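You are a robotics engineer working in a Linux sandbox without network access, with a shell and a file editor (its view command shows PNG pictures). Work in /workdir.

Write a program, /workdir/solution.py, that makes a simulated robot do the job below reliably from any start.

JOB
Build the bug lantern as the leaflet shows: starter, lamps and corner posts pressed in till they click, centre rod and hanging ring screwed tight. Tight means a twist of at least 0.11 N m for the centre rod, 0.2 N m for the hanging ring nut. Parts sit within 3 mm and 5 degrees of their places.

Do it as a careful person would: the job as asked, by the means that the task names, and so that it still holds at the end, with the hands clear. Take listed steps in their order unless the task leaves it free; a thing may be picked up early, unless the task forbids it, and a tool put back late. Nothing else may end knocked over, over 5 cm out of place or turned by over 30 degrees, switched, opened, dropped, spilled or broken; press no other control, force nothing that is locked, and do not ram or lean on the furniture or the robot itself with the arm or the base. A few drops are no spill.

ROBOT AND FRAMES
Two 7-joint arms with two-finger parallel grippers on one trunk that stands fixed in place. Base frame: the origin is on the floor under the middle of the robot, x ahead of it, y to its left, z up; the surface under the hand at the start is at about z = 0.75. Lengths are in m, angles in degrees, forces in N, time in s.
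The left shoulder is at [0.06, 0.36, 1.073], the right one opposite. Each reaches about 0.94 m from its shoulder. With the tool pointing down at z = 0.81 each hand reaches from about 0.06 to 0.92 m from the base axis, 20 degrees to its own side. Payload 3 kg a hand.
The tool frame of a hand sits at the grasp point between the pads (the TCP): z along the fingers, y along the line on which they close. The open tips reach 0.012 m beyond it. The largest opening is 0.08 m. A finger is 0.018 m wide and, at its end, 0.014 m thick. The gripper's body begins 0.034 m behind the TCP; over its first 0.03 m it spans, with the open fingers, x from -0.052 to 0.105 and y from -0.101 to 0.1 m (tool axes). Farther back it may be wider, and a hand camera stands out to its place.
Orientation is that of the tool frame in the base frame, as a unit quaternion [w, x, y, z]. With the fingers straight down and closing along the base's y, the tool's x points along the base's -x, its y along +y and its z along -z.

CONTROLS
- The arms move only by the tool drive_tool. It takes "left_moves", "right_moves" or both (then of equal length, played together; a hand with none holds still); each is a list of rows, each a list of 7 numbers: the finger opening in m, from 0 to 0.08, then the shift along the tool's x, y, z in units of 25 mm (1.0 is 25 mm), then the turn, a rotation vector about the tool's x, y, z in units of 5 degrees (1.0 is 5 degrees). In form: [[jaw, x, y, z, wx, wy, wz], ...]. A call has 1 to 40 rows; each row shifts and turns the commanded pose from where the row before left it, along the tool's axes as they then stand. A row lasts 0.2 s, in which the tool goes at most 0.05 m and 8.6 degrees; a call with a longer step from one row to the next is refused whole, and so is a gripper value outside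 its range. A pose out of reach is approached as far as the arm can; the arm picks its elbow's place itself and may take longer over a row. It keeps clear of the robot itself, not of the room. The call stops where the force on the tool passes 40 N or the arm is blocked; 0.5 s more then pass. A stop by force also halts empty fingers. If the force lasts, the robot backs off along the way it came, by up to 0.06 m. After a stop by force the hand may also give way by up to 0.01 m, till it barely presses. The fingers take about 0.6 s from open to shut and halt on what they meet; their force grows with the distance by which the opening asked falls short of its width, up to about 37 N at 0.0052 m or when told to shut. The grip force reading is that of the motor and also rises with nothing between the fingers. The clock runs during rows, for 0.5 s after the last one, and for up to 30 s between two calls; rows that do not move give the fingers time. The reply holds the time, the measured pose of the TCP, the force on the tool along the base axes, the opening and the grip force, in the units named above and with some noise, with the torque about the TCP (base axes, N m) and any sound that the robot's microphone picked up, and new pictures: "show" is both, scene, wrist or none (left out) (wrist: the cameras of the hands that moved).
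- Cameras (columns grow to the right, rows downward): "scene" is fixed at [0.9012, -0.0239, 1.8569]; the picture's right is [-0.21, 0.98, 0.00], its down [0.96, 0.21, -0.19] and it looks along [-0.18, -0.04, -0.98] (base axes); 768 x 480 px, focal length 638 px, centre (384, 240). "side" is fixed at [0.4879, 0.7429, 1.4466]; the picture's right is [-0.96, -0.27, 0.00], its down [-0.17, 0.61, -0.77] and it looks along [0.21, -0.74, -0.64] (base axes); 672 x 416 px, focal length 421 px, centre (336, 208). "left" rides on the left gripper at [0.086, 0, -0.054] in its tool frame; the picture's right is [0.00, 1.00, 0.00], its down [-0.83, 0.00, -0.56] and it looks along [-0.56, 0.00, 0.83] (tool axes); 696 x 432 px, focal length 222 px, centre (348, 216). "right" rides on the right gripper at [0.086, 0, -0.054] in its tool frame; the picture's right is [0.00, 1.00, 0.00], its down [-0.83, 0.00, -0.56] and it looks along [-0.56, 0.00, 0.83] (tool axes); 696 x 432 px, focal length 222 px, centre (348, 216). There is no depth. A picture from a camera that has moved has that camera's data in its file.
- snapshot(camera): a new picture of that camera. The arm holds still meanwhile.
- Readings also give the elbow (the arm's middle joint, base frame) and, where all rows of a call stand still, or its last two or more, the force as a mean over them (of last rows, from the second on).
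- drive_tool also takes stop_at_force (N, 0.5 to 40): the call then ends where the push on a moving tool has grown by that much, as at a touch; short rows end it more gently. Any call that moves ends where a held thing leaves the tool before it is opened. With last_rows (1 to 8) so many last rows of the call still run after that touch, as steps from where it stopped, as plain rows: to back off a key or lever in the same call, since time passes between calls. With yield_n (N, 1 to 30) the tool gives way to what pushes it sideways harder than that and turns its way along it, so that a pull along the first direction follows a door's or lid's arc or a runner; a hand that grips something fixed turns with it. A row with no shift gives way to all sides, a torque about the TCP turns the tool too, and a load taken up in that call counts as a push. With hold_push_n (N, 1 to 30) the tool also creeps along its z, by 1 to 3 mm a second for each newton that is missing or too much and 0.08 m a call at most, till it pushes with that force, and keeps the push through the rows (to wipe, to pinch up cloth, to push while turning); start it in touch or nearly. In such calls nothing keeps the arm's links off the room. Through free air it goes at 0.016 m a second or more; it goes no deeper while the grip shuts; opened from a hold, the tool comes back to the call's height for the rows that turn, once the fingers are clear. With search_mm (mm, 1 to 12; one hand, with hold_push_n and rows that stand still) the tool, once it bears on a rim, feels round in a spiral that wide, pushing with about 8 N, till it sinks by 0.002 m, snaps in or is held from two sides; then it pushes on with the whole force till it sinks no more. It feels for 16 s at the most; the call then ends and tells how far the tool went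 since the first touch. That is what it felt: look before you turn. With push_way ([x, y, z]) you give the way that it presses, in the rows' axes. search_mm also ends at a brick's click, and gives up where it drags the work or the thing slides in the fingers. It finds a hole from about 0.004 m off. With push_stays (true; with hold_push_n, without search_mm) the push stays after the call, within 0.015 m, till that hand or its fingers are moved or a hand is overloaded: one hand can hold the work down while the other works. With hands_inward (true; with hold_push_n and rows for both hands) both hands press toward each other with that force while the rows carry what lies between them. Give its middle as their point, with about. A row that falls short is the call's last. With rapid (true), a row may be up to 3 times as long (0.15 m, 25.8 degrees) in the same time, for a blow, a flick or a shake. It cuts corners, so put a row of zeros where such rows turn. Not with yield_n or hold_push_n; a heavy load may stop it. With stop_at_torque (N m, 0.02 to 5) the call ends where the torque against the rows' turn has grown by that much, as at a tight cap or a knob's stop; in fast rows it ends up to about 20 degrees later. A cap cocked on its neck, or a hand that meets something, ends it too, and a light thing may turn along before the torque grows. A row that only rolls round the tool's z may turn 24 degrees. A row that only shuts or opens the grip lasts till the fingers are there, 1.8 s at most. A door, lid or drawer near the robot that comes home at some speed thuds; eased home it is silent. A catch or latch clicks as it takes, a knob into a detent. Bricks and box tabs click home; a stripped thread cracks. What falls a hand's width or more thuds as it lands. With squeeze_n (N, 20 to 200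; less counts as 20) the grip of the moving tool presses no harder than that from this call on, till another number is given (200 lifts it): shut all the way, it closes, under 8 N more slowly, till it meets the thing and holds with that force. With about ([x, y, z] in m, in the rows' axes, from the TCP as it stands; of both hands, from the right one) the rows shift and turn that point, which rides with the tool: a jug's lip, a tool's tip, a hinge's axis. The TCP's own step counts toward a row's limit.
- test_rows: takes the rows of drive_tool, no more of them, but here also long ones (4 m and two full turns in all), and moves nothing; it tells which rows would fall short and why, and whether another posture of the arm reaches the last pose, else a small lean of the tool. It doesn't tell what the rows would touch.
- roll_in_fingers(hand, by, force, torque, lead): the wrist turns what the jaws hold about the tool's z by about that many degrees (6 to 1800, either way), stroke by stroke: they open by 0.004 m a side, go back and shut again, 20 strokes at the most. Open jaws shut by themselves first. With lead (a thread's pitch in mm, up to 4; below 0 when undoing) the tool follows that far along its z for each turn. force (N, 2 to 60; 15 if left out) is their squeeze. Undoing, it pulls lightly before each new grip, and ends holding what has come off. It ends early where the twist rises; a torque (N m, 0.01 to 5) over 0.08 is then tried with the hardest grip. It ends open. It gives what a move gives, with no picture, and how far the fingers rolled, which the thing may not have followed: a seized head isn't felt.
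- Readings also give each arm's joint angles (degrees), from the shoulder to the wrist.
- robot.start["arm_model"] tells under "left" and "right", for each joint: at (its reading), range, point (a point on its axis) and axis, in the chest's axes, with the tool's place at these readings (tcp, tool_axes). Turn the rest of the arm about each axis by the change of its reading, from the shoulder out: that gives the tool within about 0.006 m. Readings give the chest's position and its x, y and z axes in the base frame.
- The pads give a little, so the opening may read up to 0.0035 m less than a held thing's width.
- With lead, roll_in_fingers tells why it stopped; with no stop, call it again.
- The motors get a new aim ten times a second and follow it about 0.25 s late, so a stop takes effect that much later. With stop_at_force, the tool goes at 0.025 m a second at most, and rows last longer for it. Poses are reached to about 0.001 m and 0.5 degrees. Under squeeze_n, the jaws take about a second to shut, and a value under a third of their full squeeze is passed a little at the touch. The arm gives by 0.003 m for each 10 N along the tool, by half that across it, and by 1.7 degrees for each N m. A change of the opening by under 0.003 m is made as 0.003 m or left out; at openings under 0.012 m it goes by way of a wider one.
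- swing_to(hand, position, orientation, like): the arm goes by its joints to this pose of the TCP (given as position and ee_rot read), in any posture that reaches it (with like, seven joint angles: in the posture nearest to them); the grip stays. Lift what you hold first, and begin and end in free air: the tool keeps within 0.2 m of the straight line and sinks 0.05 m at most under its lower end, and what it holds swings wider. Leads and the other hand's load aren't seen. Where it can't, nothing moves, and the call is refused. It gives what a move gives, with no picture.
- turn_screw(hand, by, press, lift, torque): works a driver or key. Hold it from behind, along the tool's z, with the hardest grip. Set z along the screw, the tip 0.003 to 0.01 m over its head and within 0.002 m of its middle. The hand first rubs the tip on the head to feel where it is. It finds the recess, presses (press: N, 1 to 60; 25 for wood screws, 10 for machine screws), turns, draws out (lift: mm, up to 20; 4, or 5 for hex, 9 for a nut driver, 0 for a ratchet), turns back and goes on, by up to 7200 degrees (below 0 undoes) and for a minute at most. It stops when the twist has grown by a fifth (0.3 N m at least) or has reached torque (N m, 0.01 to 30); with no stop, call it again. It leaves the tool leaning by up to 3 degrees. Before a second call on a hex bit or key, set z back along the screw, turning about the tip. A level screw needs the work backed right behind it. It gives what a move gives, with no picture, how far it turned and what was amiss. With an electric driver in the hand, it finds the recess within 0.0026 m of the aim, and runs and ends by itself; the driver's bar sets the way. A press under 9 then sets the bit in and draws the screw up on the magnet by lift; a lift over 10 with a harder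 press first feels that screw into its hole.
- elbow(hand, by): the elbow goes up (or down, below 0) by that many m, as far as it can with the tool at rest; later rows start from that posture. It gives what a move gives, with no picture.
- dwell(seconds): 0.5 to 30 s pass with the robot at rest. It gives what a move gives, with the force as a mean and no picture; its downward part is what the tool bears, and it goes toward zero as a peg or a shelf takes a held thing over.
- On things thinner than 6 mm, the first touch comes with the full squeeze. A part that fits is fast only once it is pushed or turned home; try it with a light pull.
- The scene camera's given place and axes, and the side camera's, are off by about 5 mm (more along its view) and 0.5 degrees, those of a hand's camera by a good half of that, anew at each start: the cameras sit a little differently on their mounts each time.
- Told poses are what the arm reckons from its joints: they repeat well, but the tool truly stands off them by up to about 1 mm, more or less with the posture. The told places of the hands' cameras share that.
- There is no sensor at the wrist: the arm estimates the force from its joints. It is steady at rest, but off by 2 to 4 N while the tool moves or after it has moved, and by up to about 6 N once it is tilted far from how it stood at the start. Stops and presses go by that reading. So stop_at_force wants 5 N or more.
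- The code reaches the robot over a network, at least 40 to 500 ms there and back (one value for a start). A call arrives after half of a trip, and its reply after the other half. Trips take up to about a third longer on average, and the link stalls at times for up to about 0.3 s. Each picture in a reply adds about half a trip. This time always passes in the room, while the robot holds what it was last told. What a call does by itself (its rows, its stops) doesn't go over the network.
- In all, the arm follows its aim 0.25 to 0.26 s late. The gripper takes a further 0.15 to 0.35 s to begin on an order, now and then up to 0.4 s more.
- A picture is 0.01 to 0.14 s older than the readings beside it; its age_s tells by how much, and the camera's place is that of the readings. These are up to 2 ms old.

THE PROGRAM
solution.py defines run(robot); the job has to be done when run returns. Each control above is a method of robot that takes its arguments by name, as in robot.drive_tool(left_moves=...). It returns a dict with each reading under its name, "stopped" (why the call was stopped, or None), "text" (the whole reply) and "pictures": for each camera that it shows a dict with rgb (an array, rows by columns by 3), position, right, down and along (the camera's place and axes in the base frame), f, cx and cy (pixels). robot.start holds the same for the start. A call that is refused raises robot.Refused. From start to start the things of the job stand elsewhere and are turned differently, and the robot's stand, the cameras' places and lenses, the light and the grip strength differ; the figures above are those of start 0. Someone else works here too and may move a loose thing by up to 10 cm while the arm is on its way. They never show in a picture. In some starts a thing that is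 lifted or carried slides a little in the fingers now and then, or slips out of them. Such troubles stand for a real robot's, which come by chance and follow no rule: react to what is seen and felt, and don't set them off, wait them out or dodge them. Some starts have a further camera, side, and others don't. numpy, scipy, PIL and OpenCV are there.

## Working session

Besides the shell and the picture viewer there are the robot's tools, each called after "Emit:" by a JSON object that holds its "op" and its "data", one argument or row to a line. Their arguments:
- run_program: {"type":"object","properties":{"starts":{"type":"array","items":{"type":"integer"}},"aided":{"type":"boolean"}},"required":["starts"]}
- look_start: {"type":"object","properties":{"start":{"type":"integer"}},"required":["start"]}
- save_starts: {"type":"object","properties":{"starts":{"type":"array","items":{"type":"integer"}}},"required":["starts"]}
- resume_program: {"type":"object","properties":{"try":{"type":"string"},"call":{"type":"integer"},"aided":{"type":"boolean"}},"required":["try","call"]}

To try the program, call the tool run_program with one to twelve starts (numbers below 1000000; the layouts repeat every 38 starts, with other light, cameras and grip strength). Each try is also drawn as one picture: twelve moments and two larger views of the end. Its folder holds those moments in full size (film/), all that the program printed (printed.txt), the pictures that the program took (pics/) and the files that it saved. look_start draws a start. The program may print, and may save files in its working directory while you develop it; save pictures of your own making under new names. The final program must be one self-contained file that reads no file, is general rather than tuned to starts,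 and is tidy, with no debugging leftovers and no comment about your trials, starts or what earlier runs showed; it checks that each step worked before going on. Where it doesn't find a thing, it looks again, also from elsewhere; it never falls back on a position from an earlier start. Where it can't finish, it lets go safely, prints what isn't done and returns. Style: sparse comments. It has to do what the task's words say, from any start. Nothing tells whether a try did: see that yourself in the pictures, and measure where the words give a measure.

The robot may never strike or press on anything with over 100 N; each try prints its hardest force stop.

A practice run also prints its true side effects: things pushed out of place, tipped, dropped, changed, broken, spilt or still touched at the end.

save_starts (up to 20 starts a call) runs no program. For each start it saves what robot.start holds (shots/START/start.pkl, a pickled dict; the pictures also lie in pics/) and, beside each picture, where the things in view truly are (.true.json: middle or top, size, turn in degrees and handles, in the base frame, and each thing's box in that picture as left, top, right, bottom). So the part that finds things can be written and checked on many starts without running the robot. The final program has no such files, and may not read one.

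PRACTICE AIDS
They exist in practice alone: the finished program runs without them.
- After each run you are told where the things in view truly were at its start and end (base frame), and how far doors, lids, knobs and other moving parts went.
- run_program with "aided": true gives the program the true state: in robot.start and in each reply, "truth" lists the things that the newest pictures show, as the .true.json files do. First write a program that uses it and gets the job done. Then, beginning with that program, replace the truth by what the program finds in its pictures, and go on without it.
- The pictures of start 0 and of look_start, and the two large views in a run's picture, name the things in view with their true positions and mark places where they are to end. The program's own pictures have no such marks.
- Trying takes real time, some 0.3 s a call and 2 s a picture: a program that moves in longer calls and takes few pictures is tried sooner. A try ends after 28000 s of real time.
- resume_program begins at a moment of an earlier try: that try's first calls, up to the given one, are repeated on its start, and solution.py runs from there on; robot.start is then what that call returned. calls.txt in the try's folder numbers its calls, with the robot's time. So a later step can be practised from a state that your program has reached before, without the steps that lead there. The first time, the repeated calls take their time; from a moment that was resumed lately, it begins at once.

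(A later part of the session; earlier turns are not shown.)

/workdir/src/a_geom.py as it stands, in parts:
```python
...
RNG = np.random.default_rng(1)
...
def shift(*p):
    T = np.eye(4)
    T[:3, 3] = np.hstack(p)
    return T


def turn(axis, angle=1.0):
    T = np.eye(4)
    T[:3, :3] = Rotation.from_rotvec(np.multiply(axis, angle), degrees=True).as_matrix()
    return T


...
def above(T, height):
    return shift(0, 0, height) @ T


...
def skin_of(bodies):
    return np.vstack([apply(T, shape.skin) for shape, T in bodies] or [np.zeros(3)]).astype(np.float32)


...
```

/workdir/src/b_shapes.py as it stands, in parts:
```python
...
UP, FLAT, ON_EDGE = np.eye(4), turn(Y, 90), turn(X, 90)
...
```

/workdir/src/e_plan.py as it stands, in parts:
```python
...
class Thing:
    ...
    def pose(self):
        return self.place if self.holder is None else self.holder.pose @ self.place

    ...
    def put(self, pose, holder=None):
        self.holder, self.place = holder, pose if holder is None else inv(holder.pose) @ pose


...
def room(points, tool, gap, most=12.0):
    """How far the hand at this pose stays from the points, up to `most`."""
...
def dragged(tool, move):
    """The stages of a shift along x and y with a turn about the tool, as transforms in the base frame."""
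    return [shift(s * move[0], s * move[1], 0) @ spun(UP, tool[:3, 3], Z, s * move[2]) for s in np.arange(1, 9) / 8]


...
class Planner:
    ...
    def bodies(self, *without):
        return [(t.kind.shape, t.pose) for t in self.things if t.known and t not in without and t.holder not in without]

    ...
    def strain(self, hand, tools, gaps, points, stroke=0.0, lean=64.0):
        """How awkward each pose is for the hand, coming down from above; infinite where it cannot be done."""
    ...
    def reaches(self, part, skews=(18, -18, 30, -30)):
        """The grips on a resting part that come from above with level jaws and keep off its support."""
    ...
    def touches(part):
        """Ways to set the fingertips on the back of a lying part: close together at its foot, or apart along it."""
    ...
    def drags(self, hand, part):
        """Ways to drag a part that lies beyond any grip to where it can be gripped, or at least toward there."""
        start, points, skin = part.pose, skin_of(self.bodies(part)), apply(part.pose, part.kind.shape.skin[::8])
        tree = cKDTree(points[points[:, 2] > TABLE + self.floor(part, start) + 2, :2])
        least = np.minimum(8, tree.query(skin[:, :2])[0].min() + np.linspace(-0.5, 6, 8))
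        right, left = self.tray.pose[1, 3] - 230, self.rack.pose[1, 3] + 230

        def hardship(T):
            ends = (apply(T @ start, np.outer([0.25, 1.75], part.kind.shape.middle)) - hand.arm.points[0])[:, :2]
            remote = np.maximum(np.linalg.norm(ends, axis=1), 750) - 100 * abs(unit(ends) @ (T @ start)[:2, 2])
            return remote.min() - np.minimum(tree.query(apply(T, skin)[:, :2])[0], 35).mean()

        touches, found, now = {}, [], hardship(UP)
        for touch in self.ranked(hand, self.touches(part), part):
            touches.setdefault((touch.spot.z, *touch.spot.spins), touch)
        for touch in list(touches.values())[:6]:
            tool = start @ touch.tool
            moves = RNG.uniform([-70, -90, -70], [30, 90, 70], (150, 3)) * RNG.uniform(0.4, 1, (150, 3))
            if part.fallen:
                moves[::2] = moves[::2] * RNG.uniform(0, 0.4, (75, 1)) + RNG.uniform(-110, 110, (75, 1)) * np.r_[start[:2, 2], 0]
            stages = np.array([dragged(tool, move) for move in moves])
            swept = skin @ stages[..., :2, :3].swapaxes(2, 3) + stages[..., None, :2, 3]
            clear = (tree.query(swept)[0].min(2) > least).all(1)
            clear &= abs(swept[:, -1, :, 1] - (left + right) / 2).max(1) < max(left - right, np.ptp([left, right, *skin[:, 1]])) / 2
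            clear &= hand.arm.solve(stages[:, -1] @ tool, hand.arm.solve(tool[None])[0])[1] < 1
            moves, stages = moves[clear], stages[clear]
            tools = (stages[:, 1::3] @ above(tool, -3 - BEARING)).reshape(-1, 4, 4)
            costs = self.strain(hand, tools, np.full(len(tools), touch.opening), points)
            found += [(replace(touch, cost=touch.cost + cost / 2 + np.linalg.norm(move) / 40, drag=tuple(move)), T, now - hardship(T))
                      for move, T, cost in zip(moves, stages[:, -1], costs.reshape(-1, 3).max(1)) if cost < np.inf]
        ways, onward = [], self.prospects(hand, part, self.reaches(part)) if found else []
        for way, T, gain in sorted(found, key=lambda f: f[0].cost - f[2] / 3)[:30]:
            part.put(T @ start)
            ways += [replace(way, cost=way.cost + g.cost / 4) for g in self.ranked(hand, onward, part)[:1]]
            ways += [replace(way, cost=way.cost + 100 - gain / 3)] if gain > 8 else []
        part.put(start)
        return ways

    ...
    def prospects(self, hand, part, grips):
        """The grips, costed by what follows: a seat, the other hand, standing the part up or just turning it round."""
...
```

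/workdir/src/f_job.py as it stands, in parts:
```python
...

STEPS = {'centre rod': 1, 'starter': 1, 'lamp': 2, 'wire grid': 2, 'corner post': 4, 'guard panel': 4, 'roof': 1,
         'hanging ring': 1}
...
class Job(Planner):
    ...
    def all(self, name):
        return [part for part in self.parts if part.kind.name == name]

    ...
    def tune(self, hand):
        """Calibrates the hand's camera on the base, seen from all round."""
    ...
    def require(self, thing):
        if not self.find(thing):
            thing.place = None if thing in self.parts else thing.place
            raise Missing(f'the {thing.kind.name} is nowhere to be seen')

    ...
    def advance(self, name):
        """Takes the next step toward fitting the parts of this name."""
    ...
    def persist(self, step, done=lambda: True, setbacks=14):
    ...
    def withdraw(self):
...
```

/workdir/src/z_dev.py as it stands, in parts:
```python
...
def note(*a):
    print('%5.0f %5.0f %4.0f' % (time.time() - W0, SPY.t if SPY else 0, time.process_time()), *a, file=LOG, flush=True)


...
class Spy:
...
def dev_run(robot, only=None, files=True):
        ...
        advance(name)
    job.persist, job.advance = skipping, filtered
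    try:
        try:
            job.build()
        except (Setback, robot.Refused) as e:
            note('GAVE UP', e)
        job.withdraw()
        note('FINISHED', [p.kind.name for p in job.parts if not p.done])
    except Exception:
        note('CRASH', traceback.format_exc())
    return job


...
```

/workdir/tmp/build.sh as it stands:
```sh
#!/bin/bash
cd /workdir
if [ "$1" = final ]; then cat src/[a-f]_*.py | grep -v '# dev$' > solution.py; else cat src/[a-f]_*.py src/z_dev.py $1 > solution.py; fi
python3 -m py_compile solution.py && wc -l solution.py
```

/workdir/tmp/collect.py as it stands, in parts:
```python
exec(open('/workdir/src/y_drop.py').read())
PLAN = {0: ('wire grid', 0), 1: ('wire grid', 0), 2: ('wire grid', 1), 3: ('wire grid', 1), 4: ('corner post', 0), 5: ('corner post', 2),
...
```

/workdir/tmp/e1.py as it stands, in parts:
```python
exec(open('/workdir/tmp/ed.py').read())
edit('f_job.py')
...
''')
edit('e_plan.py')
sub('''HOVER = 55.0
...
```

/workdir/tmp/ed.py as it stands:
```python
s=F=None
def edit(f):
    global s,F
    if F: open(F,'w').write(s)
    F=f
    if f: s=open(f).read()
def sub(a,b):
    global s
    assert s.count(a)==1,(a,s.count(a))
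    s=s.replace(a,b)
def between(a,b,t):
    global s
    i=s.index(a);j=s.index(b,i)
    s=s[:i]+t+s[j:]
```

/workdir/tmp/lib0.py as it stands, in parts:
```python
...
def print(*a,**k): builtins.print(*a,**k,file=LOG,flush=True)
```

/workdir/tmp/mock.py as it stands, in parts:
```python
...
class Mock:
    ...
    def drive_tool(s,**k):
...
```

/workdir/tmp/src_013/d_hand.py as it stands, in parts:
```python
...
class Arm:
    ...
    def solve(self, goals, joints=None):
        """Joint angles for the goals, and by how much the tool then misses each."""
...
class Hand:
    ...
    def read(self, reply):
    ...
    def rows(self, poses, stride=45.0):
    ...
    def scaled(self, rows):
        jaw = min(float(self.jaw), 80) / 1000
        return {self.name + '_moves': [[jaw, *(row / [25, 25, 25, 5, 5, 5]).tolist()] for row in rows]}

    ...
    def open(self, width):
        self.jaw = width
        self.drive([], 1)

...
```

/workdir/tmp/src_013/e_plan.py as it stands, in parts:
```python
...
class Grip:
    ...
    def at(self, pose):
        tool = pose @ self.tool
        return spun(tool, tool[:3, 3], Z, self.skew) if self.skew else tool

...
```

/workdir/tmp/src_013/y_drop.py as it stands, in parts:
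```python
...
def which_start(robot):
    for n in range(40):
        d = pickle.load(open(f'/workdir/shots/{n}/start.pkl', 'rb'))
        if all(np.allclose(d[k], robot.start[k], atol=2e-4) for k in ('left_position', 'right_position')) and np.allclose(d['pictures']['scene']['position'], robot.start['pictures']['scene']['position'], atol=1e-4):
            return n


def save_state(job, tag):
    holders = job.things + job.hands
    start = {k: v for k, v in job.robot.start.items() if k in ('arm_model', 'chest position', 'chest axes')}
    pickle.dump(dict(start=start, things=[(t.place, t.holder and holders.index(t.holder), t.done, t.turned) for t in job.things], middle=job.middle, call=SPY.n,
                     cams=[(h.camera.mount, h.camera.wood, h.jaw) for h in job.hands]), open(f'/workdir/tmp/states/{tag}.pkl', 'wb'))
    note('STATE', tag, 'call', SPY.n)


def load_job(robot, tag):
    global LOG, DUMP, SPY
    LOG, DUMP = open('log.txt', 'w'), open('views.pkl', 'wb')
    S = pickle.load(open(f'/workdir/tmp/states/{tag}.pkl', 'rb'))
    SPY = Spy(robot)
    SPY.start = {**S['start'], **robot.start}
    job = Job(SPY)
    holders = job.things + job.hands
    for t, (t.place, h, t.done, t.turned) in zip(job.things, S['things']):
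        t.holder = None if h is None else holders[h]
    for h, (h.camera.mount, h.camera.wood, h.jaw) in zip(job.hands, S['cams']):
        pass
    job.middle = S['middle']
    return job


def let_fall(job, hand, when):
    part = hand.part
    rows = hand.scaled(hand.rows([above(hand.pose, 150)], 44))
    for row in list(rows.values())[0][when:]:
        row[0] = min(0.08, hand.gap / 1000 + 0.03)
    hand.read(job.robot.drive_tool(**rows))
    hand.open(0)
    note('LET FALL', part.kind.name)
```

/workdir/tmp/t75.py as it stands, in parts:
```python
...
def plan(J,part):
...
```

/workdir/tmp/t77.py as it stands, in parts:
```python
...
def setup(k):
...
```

```bash
cd /workdir/tmp; export OMP_NUM_THREADS=1; cat > t81.py <<'E'
import sys;k=int(sys.argv[1]);del sys.argv[1:]
exec(open('/workdir/tmp/t77.py').read())
J,part=setup(k);h=J.hands[0];pts=skin_of(J.bodies());pan=skin_of([(p.kind.shape,p.pose) for p in J.all('guard panel')])
for G in (J.reaches(part),J.touches(part)):
    tools=np.array([g.at(part.pose) for g in G]);q,miss=h.arm.solve(tools);rows=[]
    for g,T,ms,qq in zip(G,tools,miss,q):
        r=min(room(pts,above(T,z),g.opening) for z in (0,14,40));rows.append((r-ms/3,g,T,ms,r,room(pan,T,g.opening),qq))
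    rows.sort(key=lambda r:-r[0])
    for _,g,T,ms,r,rp,qq in rows[:7]: print('  z',g.spot.z,'skew',g.skew,'spare',g.spare,T[:3,3]-J.rack.pose[:3,3],100*T[:3,2],100*T[:3,0],'miss %.1f room %.1f panels %.1f'%(ms,r,rp),J.strain(h,T[None],np.array([g.opening]),pts))
    print()
E
python3 t81.py 4
```

```text
  z 24 skew 0 spare 6 [71.7 78.2 28.7] [   0.   -0. -100.] [-94.9 -31.5  -0. ] miss 0.0 room -1.8 panels 0.7 [inf]
  z 24 skew 0 spare 6 [71.7 78.2 25.2] [   0.   -0. -100.] [-94.9 -31.5  -0. ] miss 0.0 room -1.8 panels 0.7 [inf]
  z 24 skew 0 spare 6 [71.7 78.2 21.2] [   0.   -0. -100.] [-94.9 -31.5  -0. ] miss 0.0 room -1.9 panels 0.7 [inf]
  z 24 skew 0 spare 6 [71.7 78.2 17.2] [   0.   -0. -100.] [-94.9 -31.5  -0. ] miss 0.0 room -2.0 panels 0.7 [inf]
  z 24 skew 0 spare 12 [71.7 78.2 28.7] [   0.   -0. -100.] [-94.9 -31.5  -0. ] miss 0.0 room -2.3 panels 0.7 [inf]
  z 48 skew 0 spare 12 [48.9 70.7 23.2] [-24.6  -8.2 -96.6] [-91.7 -30.4  25.9] miss 0.0 room -2.3 panels -1.9 [inf]
  z 48 skew 0 spare 6 [48.9 70.7 23.2] [-24.6  -8.2 -96.6] [-91.7 -30.4  25.9] miss 0.0 room -2.3 panels -1.9 [inf]

  z 12 skew 0.0 spare 12.0 [89.6 84.2 38.4] [ 16.5   5.5 -98.5] [93.5 31.  17.4] miss 0.0 room 1.7 panels 2.0 [3.5]
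  z 12 skew 0.0 spare 12.0 [89.9 80.6 38.4] [ 17.   -3.5 -98.5] [ 96.5 -19.9  17.4] miss 0.0 room 1.0 panels 1.0 [6.1]
  z 12 skew 0.0 spare 12.0 [85.9 81.4 38.4] [ 17.   -3.5 -98.5] [ 96.5 -19.9  17.4] miss 0.0 room -0.3 panels -0.3 [inf]
  z 12 skew 0.0 spare 12.0 [82.  82.3 38.4] [ 17.   -3.5 -98.5] [ 96.5 -19.9  17.4] miss 0.0 room -0.3 panels -0.3 [inf]
  z 12 skew 0.0 spare 12.0 [76.4 83.4 38.4] [-17.    3.5 -98.5] [-96.5  19.9  17.4] miss 7.3 room 1.8 panels 1.8 [inf]
  z 12 skew 0.0 spare 12.0 [80.3 82.6 38.4] [-17.    3.5 -98.5] [-96.5  19.9  17.4] miss 10.5 room 1.7 panels 1.7 [inf]
  z 12 skew 0.0 spare 12.0 [85.8 82.9 38.4] [ 16.5   5.5 -98.5] [93.5 31.  17.4] miss 0.0 room -2.0 panels -2.0 [inf]
```

```bash
cd /workdir/src; python3 - <<'E'
exec(open('/workdir/tmp/ed.py').read())
edit('e_plan.py')
sub('''        least = np.minimum(8, tree.query(skin[:, :2])[0].min() + np.linspace(-0.5, 6, 8))
''','''        least = np.minimum(3 if part.fallen else 8, tree.query(skin[:, :2])[0].min() + np.linspace(-1, 0 if part.fallen else 6, 8))
''')
sub('''                moves[::2] = moves[::2] * RNG.uniform(0, 0.4, (75, 1)) + RNG.uniform(-110, 110, (75, 1)) * np.r_[start[:2, 2], 0]
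''','''                lengths = RNG.choice([-1, 1], 75) * np.geomspace(12, 120, 75)
                moves[::2] = moves[::2] * RNG.uniform(0, 0.6, (75, 1)) ** 3 + np.outer(lengths, [*start[:2, 2], 0])
''')
sub('''self.prospects(hand, part, self.reaches(part)) if found else []''','''self.prospects(hand, part, self.reaches(part, (18, -18))) if found else []
        onward = [g for g in onward if g.spare > 6]''')
edit(None)
E
cd ../tmp; export OMP_NUM_THREADS=1; cat > t80.py <<'E'
import sys;k=int(sys.argv[1]);del sys.argv[1:]
exec(open('/workdir/tmp/t77.py').read())
for rep in range(2):
  J,part=setup(k)
  for step in range(3):
    g=plan(J,part)
    if not g or not g.drag: break
    part.put(dragged(g.at(part.pose),g.drag)[-1]@part.pose)
  print()
E
python3 t80.py 5 > o1.txt & python3 t80.py 4 | cut -c1-220; wait; cut -c1-220 o1.txt
```

```text
    left spot(0,12,w-8) at [-24.4   0.    5.1] along [ 98.  -0. -17.] x [-17.   0. -98.] skew 0 drag [32.  4.  2.] cost 78.3 spare 12 tool z [ 16.   5. -98.] 31.0s
    left spot(0,84,w20) at [-13.2   0.   84. ] along [97. -0. 26.] x [-26.   0.  97.] skew -18 drag None cost 35.0 spare 12 tool z [-26.  -1. -97.] 4.8s
    meeting ('spot(0,104,w20) at [-0.  0. 16.] along [  0.   0. 100.] x [100.   0.  -0.] skew 0 drag None cost 2.9', '[ 664.9  -32.2 1115.7] z[ 26  55 -79] yaw -115.0') 0.1s

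    there is no way to take the corner post 23.2s

    left spot(0,12,w-8) at [-26.    2.2  13.3] along [87. 43. 25.] x [-50.  75.  43.] skew 0 drag [ -4. -65.   1.] cost 72.3 spare 12 tool z [-43.  26. -87.] 49.0s
    left spot(0,6,w20) at [-7.2 -0.   6. ] along [100.  -0.  -0.] x [  0.   0. 100.] skew 0 drag None cost 19.7 spare 12 tool z [   0.   -0. -100.] 6.1s
    meeting ('spot(0,104,w20) at [  0.   0. 104.] along [   0.    0. -100.] x [-100.    0.    0.] skew 0 drag None cost 4.2', '[ 564.6  182.5 1038.6] z[ 30 -64  71] yaw -65.0') 0.1s

    left spot(0,12,w-8) at [-26.    2.2  13.3] along [87. 43. 25.] x [-50.  75.  43.] skew 0 drag [ -1. -63.  -2.] cost 72.8 spare 12 tool z [-43.  26. -87.] 46.6s
    left spot(0,6,w20) at [-7.2 -0.   6. ] along [100.  -0.  -0.] x [  0.   0. 100.] skew 0 drag None cost 19.9 spare 12 tool z [   0.   -0. -100.] 5.9s
    meeting ('spot(0,104,w20) at [  0.   0. 104.] along [   0.    0. -100.] x [-100.    0.    0.] skew 0 drag None cost 4.2', '[ 564.6  182.5 1038.6] z[ 30 -64  71] yaw -65.0') 0.1s
```

```bash
cd /workdir/runs; grep -l 'left the tool' */log.txt | while read f; do echo "== $f"; grep -n -B3 'left the tool' $f | grep -v SETBACK | cut -c1-200 | head -5; done 2>/dev/null | head -50
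```

```text
== 009_start193/log.txt
4-w41 t13.3 r [0.7212 0.0544 0.8043] err [ 0.2 -0.1  0. ] 0.00 F [2.3, 0.5, 1.2] T [-0.01, -0.08, -0.01] gap 0.0096 46.8  
5-w52 t15.2 r [0.7208 0.055  0.8097] err [-0.2  0.5 -4.6] 0.23 F [-0.9, 1.2, -12.0] T [-0.15, -0.1, -0.11] gap 0.0096 47.1  
6-[([0.693, 0.056, 0.777], -91.0, 3)]
7:w57 t16.2 r [0.7222 0.0549 0.9076] err [  1.2   0.4 -26.7] 0.37 F [0.1, 1.8, 1.5] T [-0.2, -0.19, 0.01] gap 0.0 36.2 stopped in row 3 (right hand): the held thing left the tool; the commanded pose i
== 010_start332/log.txt
339- 1990   589  108     #242 r drive 1  [ 958.  -404.5  886.6] q [  6  71 -15  48 -63  25 -88] F [3.1, -1.4, -1.1] T [-0.27, -0.01, -0.09] gap 24.6/0  
340- 1997   592  108     #243 r drive 1 {'stop_at_force': 8} [ 958.  -405.6  842.1] q [  5  78 -15  41 -61  26 -88] F [1.2, -0.4, -1.3] T [-0.48, -0.07, 0.0] gap 24.6/0  
341- 2004   594  108     #244 r drive 1  [ 958.1 -405.4  842.2] q [  5  78 -15  41 -61  26 -88] F [1.2, -0.3, -1.5] T [-0.49, -0.08, -0.01] gap 11.5/40  {'right_mean force': [1.19, -0.42, -1.4]}
342: 2010   596  108     #245 r drive 3  [ 958.1 -404.3  871.8] q [  5  73 -15  46 -62  26 -88] F [2.2, -1.0, -1.9] T [-0.36, -0.02, -0.17] gap 0.0/31 stopped in row 3 (right hand): the held thing lef
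== 011_start40/log.txt
354- 1605   514  169     #238 r drive 1 {'stop_at_force': 8} [ 689.4 -317.7  844.9] q [  4  32  -1 109   0  39 -57] F [-1.3, -1.6, 0.8] T [0.28, -0.14, 0.08] gap 38.6/0  {'stops so far': '1, the harde
355- 1608   516  169     #239 r drive 1  [ 689.4 -317.7  844.9] q [  4  32  -1 109   0  39 -57] F [-1.3, -1.6, 0.7] T [0.27, -0.12, 0.09] gap 25.9/49  {'right_mean force': [-1.31, -1.55, 0.75], 'stops
356- 1608   516  169 PLACE lamp right [-34.   0.  30.] early 0 cost 3.1 lean 0 room 3.8 [ 37.  48.  -0.  77.  -0.  56. -47.]
357: 1614   517  170     #240 r drive 23  [ 689.6 -317.7  971.9] q [  4  20   0 107   0  53 -57] F [1.0, 0.7, -2.3] T [0.02, 0.0, 0.07] gap 0.0/33 stopped in row 4 (right hand): the held thing left th
== 011_start53/log.txt
356- 1590   504  177     #235 r drive 1  [ 618.4 -218.9  844.7] q [ 17  25  -3 122   2  33 -87] F [0.7, 0.5, -0.3] T [-0.11, -0.01, -0.02] gap 26.0/46  {'right_mean force': [0.71, 0.55, -0.39]}
357- 1590   504  177 PLACE lamp right [-34.   0.  30.] early 0 cost 4.3 lean 0 room 3.4 [ 40.  58.   0.  59.   0.  63. -43.]
358- 1595   506  177 JUMP violet lamp [ 503. -255.  736.] -2.0 130 nearest before [ 617. -220.  807.]
359: 1595   506  177     #236 r drive 22  [ 619.2 -218.3  973.8] q [ 16  11  -2 119   1  49 -86] F [0.2, -1.1, -0.2] T [0.15, -0.05, 0.02] gap 0.0/32 stopped in row 4 (right hand): the held thing left
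--
== 011_start67/log.txt
212- 1150   370  109     #145 l drive 1  [697.5 106.6 913. ] q [ 36  35 -16  94  12  53 -16] F [1.6, 0.4, 1.7] T [0.05, 0.1, -0.08] gap 16.1/0  
213- 1152   372  109     #146 l drive 1  [698.2 109.5 912.4] q [ 35  35 -16  94  12  53 -16] F [0.1, 4.4, 0.3] T [-0.01, 0.0, 0.05] gap 5.6/50  {'left_mean force': [0.83, 2.64, 1.43]}
214- 1161   375  109 JUMP bug lantern base [687. 102. 774.] -106.0 0 nearest before [699. 106. 773.]
215: 1161   375  109     #147 l drive 8  [699.1 102.2 914. ] q [  10   35   14   93  -10   53 -183] F [3.5, -2.1, 0.9] T [0.01, -0.12, 0.09] gap 0.0/38 stopped in row 8 (left hand): the held thing lef
216- 1165   377  109     #148 l drive 1  [700.4 102.2 914.4] q [  10   35   14   93  -10   53 -183] F [4.0, -0.6, 0.3] T [-0.01, -0.02, 0.04] gap 10.9/0  {'left_mean force': [3.71, -1.03, 0.39]}
== 011_start76/log.txt
205- 1051   309   96     #140 r drive 1  [656.2   1.6 912.7] q [ 10  39  26  90 -19  56 -82] F [-1.4, 0.5, -1.6] T [-0.16, -0.22, -0.07] gap 15.9/0  
206- 1055   310   96     #141 r drive 1  [657.1   1.9 911.4] q [ 10  39  26  90 -19  55 -82] F [2.6, 2.0, -1.1] T [-0.23, -0.21, -0.02] gap 4.7/33  {'right_mean force': [0.8, 1.34, -0.93]}
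207- 1059   312   96 JUMP bug lantern base [662.  -7. 775.] -105.0 1 nearest before [659.   1. 773.]
208: 1059   312   96     #142 r drive 8  [659.7   3.4 913.7] q [ 19  37  15  90 -11  54 -24] F [4.8, 3.1, -2.4] T [-0.06, -0.04, 0.04] gap 0.0/26 stopped in row 3 (right hand): the held thing left the
209- 1063   313   96     #143 r drive 1  [658.6   6.4 913.1] q [ 19  37  15  89 -11  54 -25] F [-0.7, 4.0, -3.0] T [0.22, -0.1, 0.13] gap 10.4/0  {'right_mean force': [0.52, 4.08, -2.87]}
== 012_start113/log.txt
773- 3021   884  176     #494 l drive 1  [705.3 359.  853.5] q [ 21  35 -23 105  19  43 -12] F [0.0, -0.2, 1.7] T [-0.02, 0.03, 0.02] gap 2.9/36  {'left_mean force': [-0.28, 0.15, 1.57], 'stops so far
774- 3021   884  177 PLACE guard panel left [-66.   0.  44.] early 0 cost 5.1 lean 0 room 2.6 [31. 44. -0. 80. -0. 56. 29.]
775- 3027   886  177 JUMP guard panel [708. 306. 772.] -1.0 90 nearest before [668. 308. 806.]
776: 3027   886  177     #495 l drive 20  [ 705.5  359.3 1008.3] q [ 24  22 -26 101  10  60  -7] F [-0.7, 1.7, -0.2] T [-0.17, -0.21, 0.1] gap 0.0/28 stopped in row 4 (left hand): the held thing left 
== 012_start78/log.txt
97-  495   154   57     #52 r drive 1  [ 798.6 -285.8  887.9] q [  3  46   4  76  -3  58 -23] F [-2.4, -0.6, 1.6] T [0.15, -0.51, 0.24] gap 5.6/45  {'right_mean force': [-2.42, -0.65, 1.6]}
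98-  495   154   57 PLACE centre rod right [ 0.  0. 36.] early 0 cost 3.6 lean 0 room 12.0 [ 34.  39.   0.  84.   0.  57. -56.]
99-  501   156   57 JUMP centre rod [ 697. -283.  763.] -96.0 88 nearest before [ 797. -286.  834.]
100:  501   156   57     #53 r drive 16  [ 789.  -238.7  969.3] q [  5  40   6  74  -4  66 -26] F [-2.5, -1.6, 0.3] T [0.43, -0.33, 0.15] gap 0.0/32 stopped in row 4 (right hand): the held thing left 
--
== 013_start11/log.txt
221-  944   310   91     #129 l drive 1  [795.4 290.9 857.4] q [  3  48   4  77  -4  55 -83] F [0.3, -0.9, -0.8] T [0.01, 0.12, -0.14] gap 20.1/33  {'left_mean force': [0.07, -0.72, -0.83]}
222-  944   310   92 PLACE corner post left [66. 66. 30.] early 0 cost 3.0 lean 0 room 11.3 [ 30.  51.   0.  69.   0.  60. -63.]
223-  949   311   92 JUMP corner post [886. 349. 767.] 95.0 95 nearest before [795. 370. 814.]
224:  949   311   92     #130 l drive 19  [ 795.2  290.9 1001.3] q [  2  39   5  72  -3  70 -83] F [0.5, 0.9, -0.3] T [-0.1, 0.02, -0.2] gap 0.0/25 stopped in row 4 (left hand): the held thing left th
```

```bash
cd /workdir/src; python3 - <<'E'
exec(open('/workdir/tmp/ed.py').read())
edit('y_drop.py')
sub("t.done, t.turned) for t in job.things]","t.done, t.turned, t.fallen) for t in job.things]")
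sub("for t, (t.place, h, t.done, t.turned) in","for t, (t.place, h, t.done, t.turned, t.fallen) in")
between('def let_fall(',"    hand.read(job.robot.drive_tool(**rows))",'''def let_fall(job, hand, rng):
    part, poses = hand.part, [above(hand.pose, 44), above(hand.pose, 88)]
    side, spin = rng.normal(size=2) * 9, rng.normal(size=3) * [1.5, 3, 2]
    for k in range(3):
        poses.append(shift(side, 22) @ poses[-1] @ turn(spin))
    rows = hand.scaled(hand.rows(poses, 49))
    for row in list(rows.values())[0][rng.integers(1, 3):]:
        row[0] = min(0.08, hand.gap / 1000 + 0.03)
''')
edit(None)
E
cat > ../tmp/drop2.py <<'E'
exec(open('/workdir/src/y_drop.py').read())
CAP = 1500


def run(robot):
    global LOG, DUMP, SPY
    LOG, DUMP = open('log.txt', 'w'), open('views.pkl', 'wb')
    n = which_start(robot)
    SPY = Spy(robot)
    job = Job(SPY)
    rng = np.random.default_rng(n + 1000)
    falls = {'centre rod': 0 if n % 3 == 0 else 9, 'wire grid': rng.integers(4), 'corner post': rng.integers(5), 'guard panel': rng.integers(4),
             'lamp': 9, 'starter': 9}

    def fall(name):
        job.persist(lambda: job.advance(name))
        hand, = [h for h in job.hands if h.part]
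        part = hand.part
        let_fall(job, hand, rng)
        part.put(part.pose)
        hand.part, part.fallen = None, True
        hand.open(30)
        save_state(job, f'14_{n}_{name.split()[-1]}')
        note('TRUTH', [t for t in SPY.truth if t['name'] == name])
        job.require(part)
    try:
        job.persist(job.survey, setbacks=6)
        job.persist(job.draw_in_base)
        for hand in job.hands:
            job.persist(lambda: job.tune(hand))
        for name in list(STEPS)[:-2]:
            for k in range(STEPS[name]):
                try:
                    if falls[name] == k:
                        fall(name)
                    job.persist(lambda: job.advance(name), lambda: sum(p.done or p.holder is job.base for p in job.all(name)) > k, 6)
                except (Setback, robot.Refused) as e:
                    note('GAVE UP', name, e)
                    job.withdraw()
                    for p in job.all(name):
                        p.done = p.done or p.holder is None
                    job.shaken = False
        job.withdraw()
        note('FINISHED')
    except Exception:
        note('CRASH', traceback.format_exc())
E
cd /workdir; tmp/build.sh tmp/drop2.py; cd tmp; export OMP_NUM_THREADS=1; timeout 300 python3 mock.py 0 | cut -c1-200
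```

```text
2251 solution.py
0 lays 2 skews [] drags 0    96   962   97 FINISHED []
```

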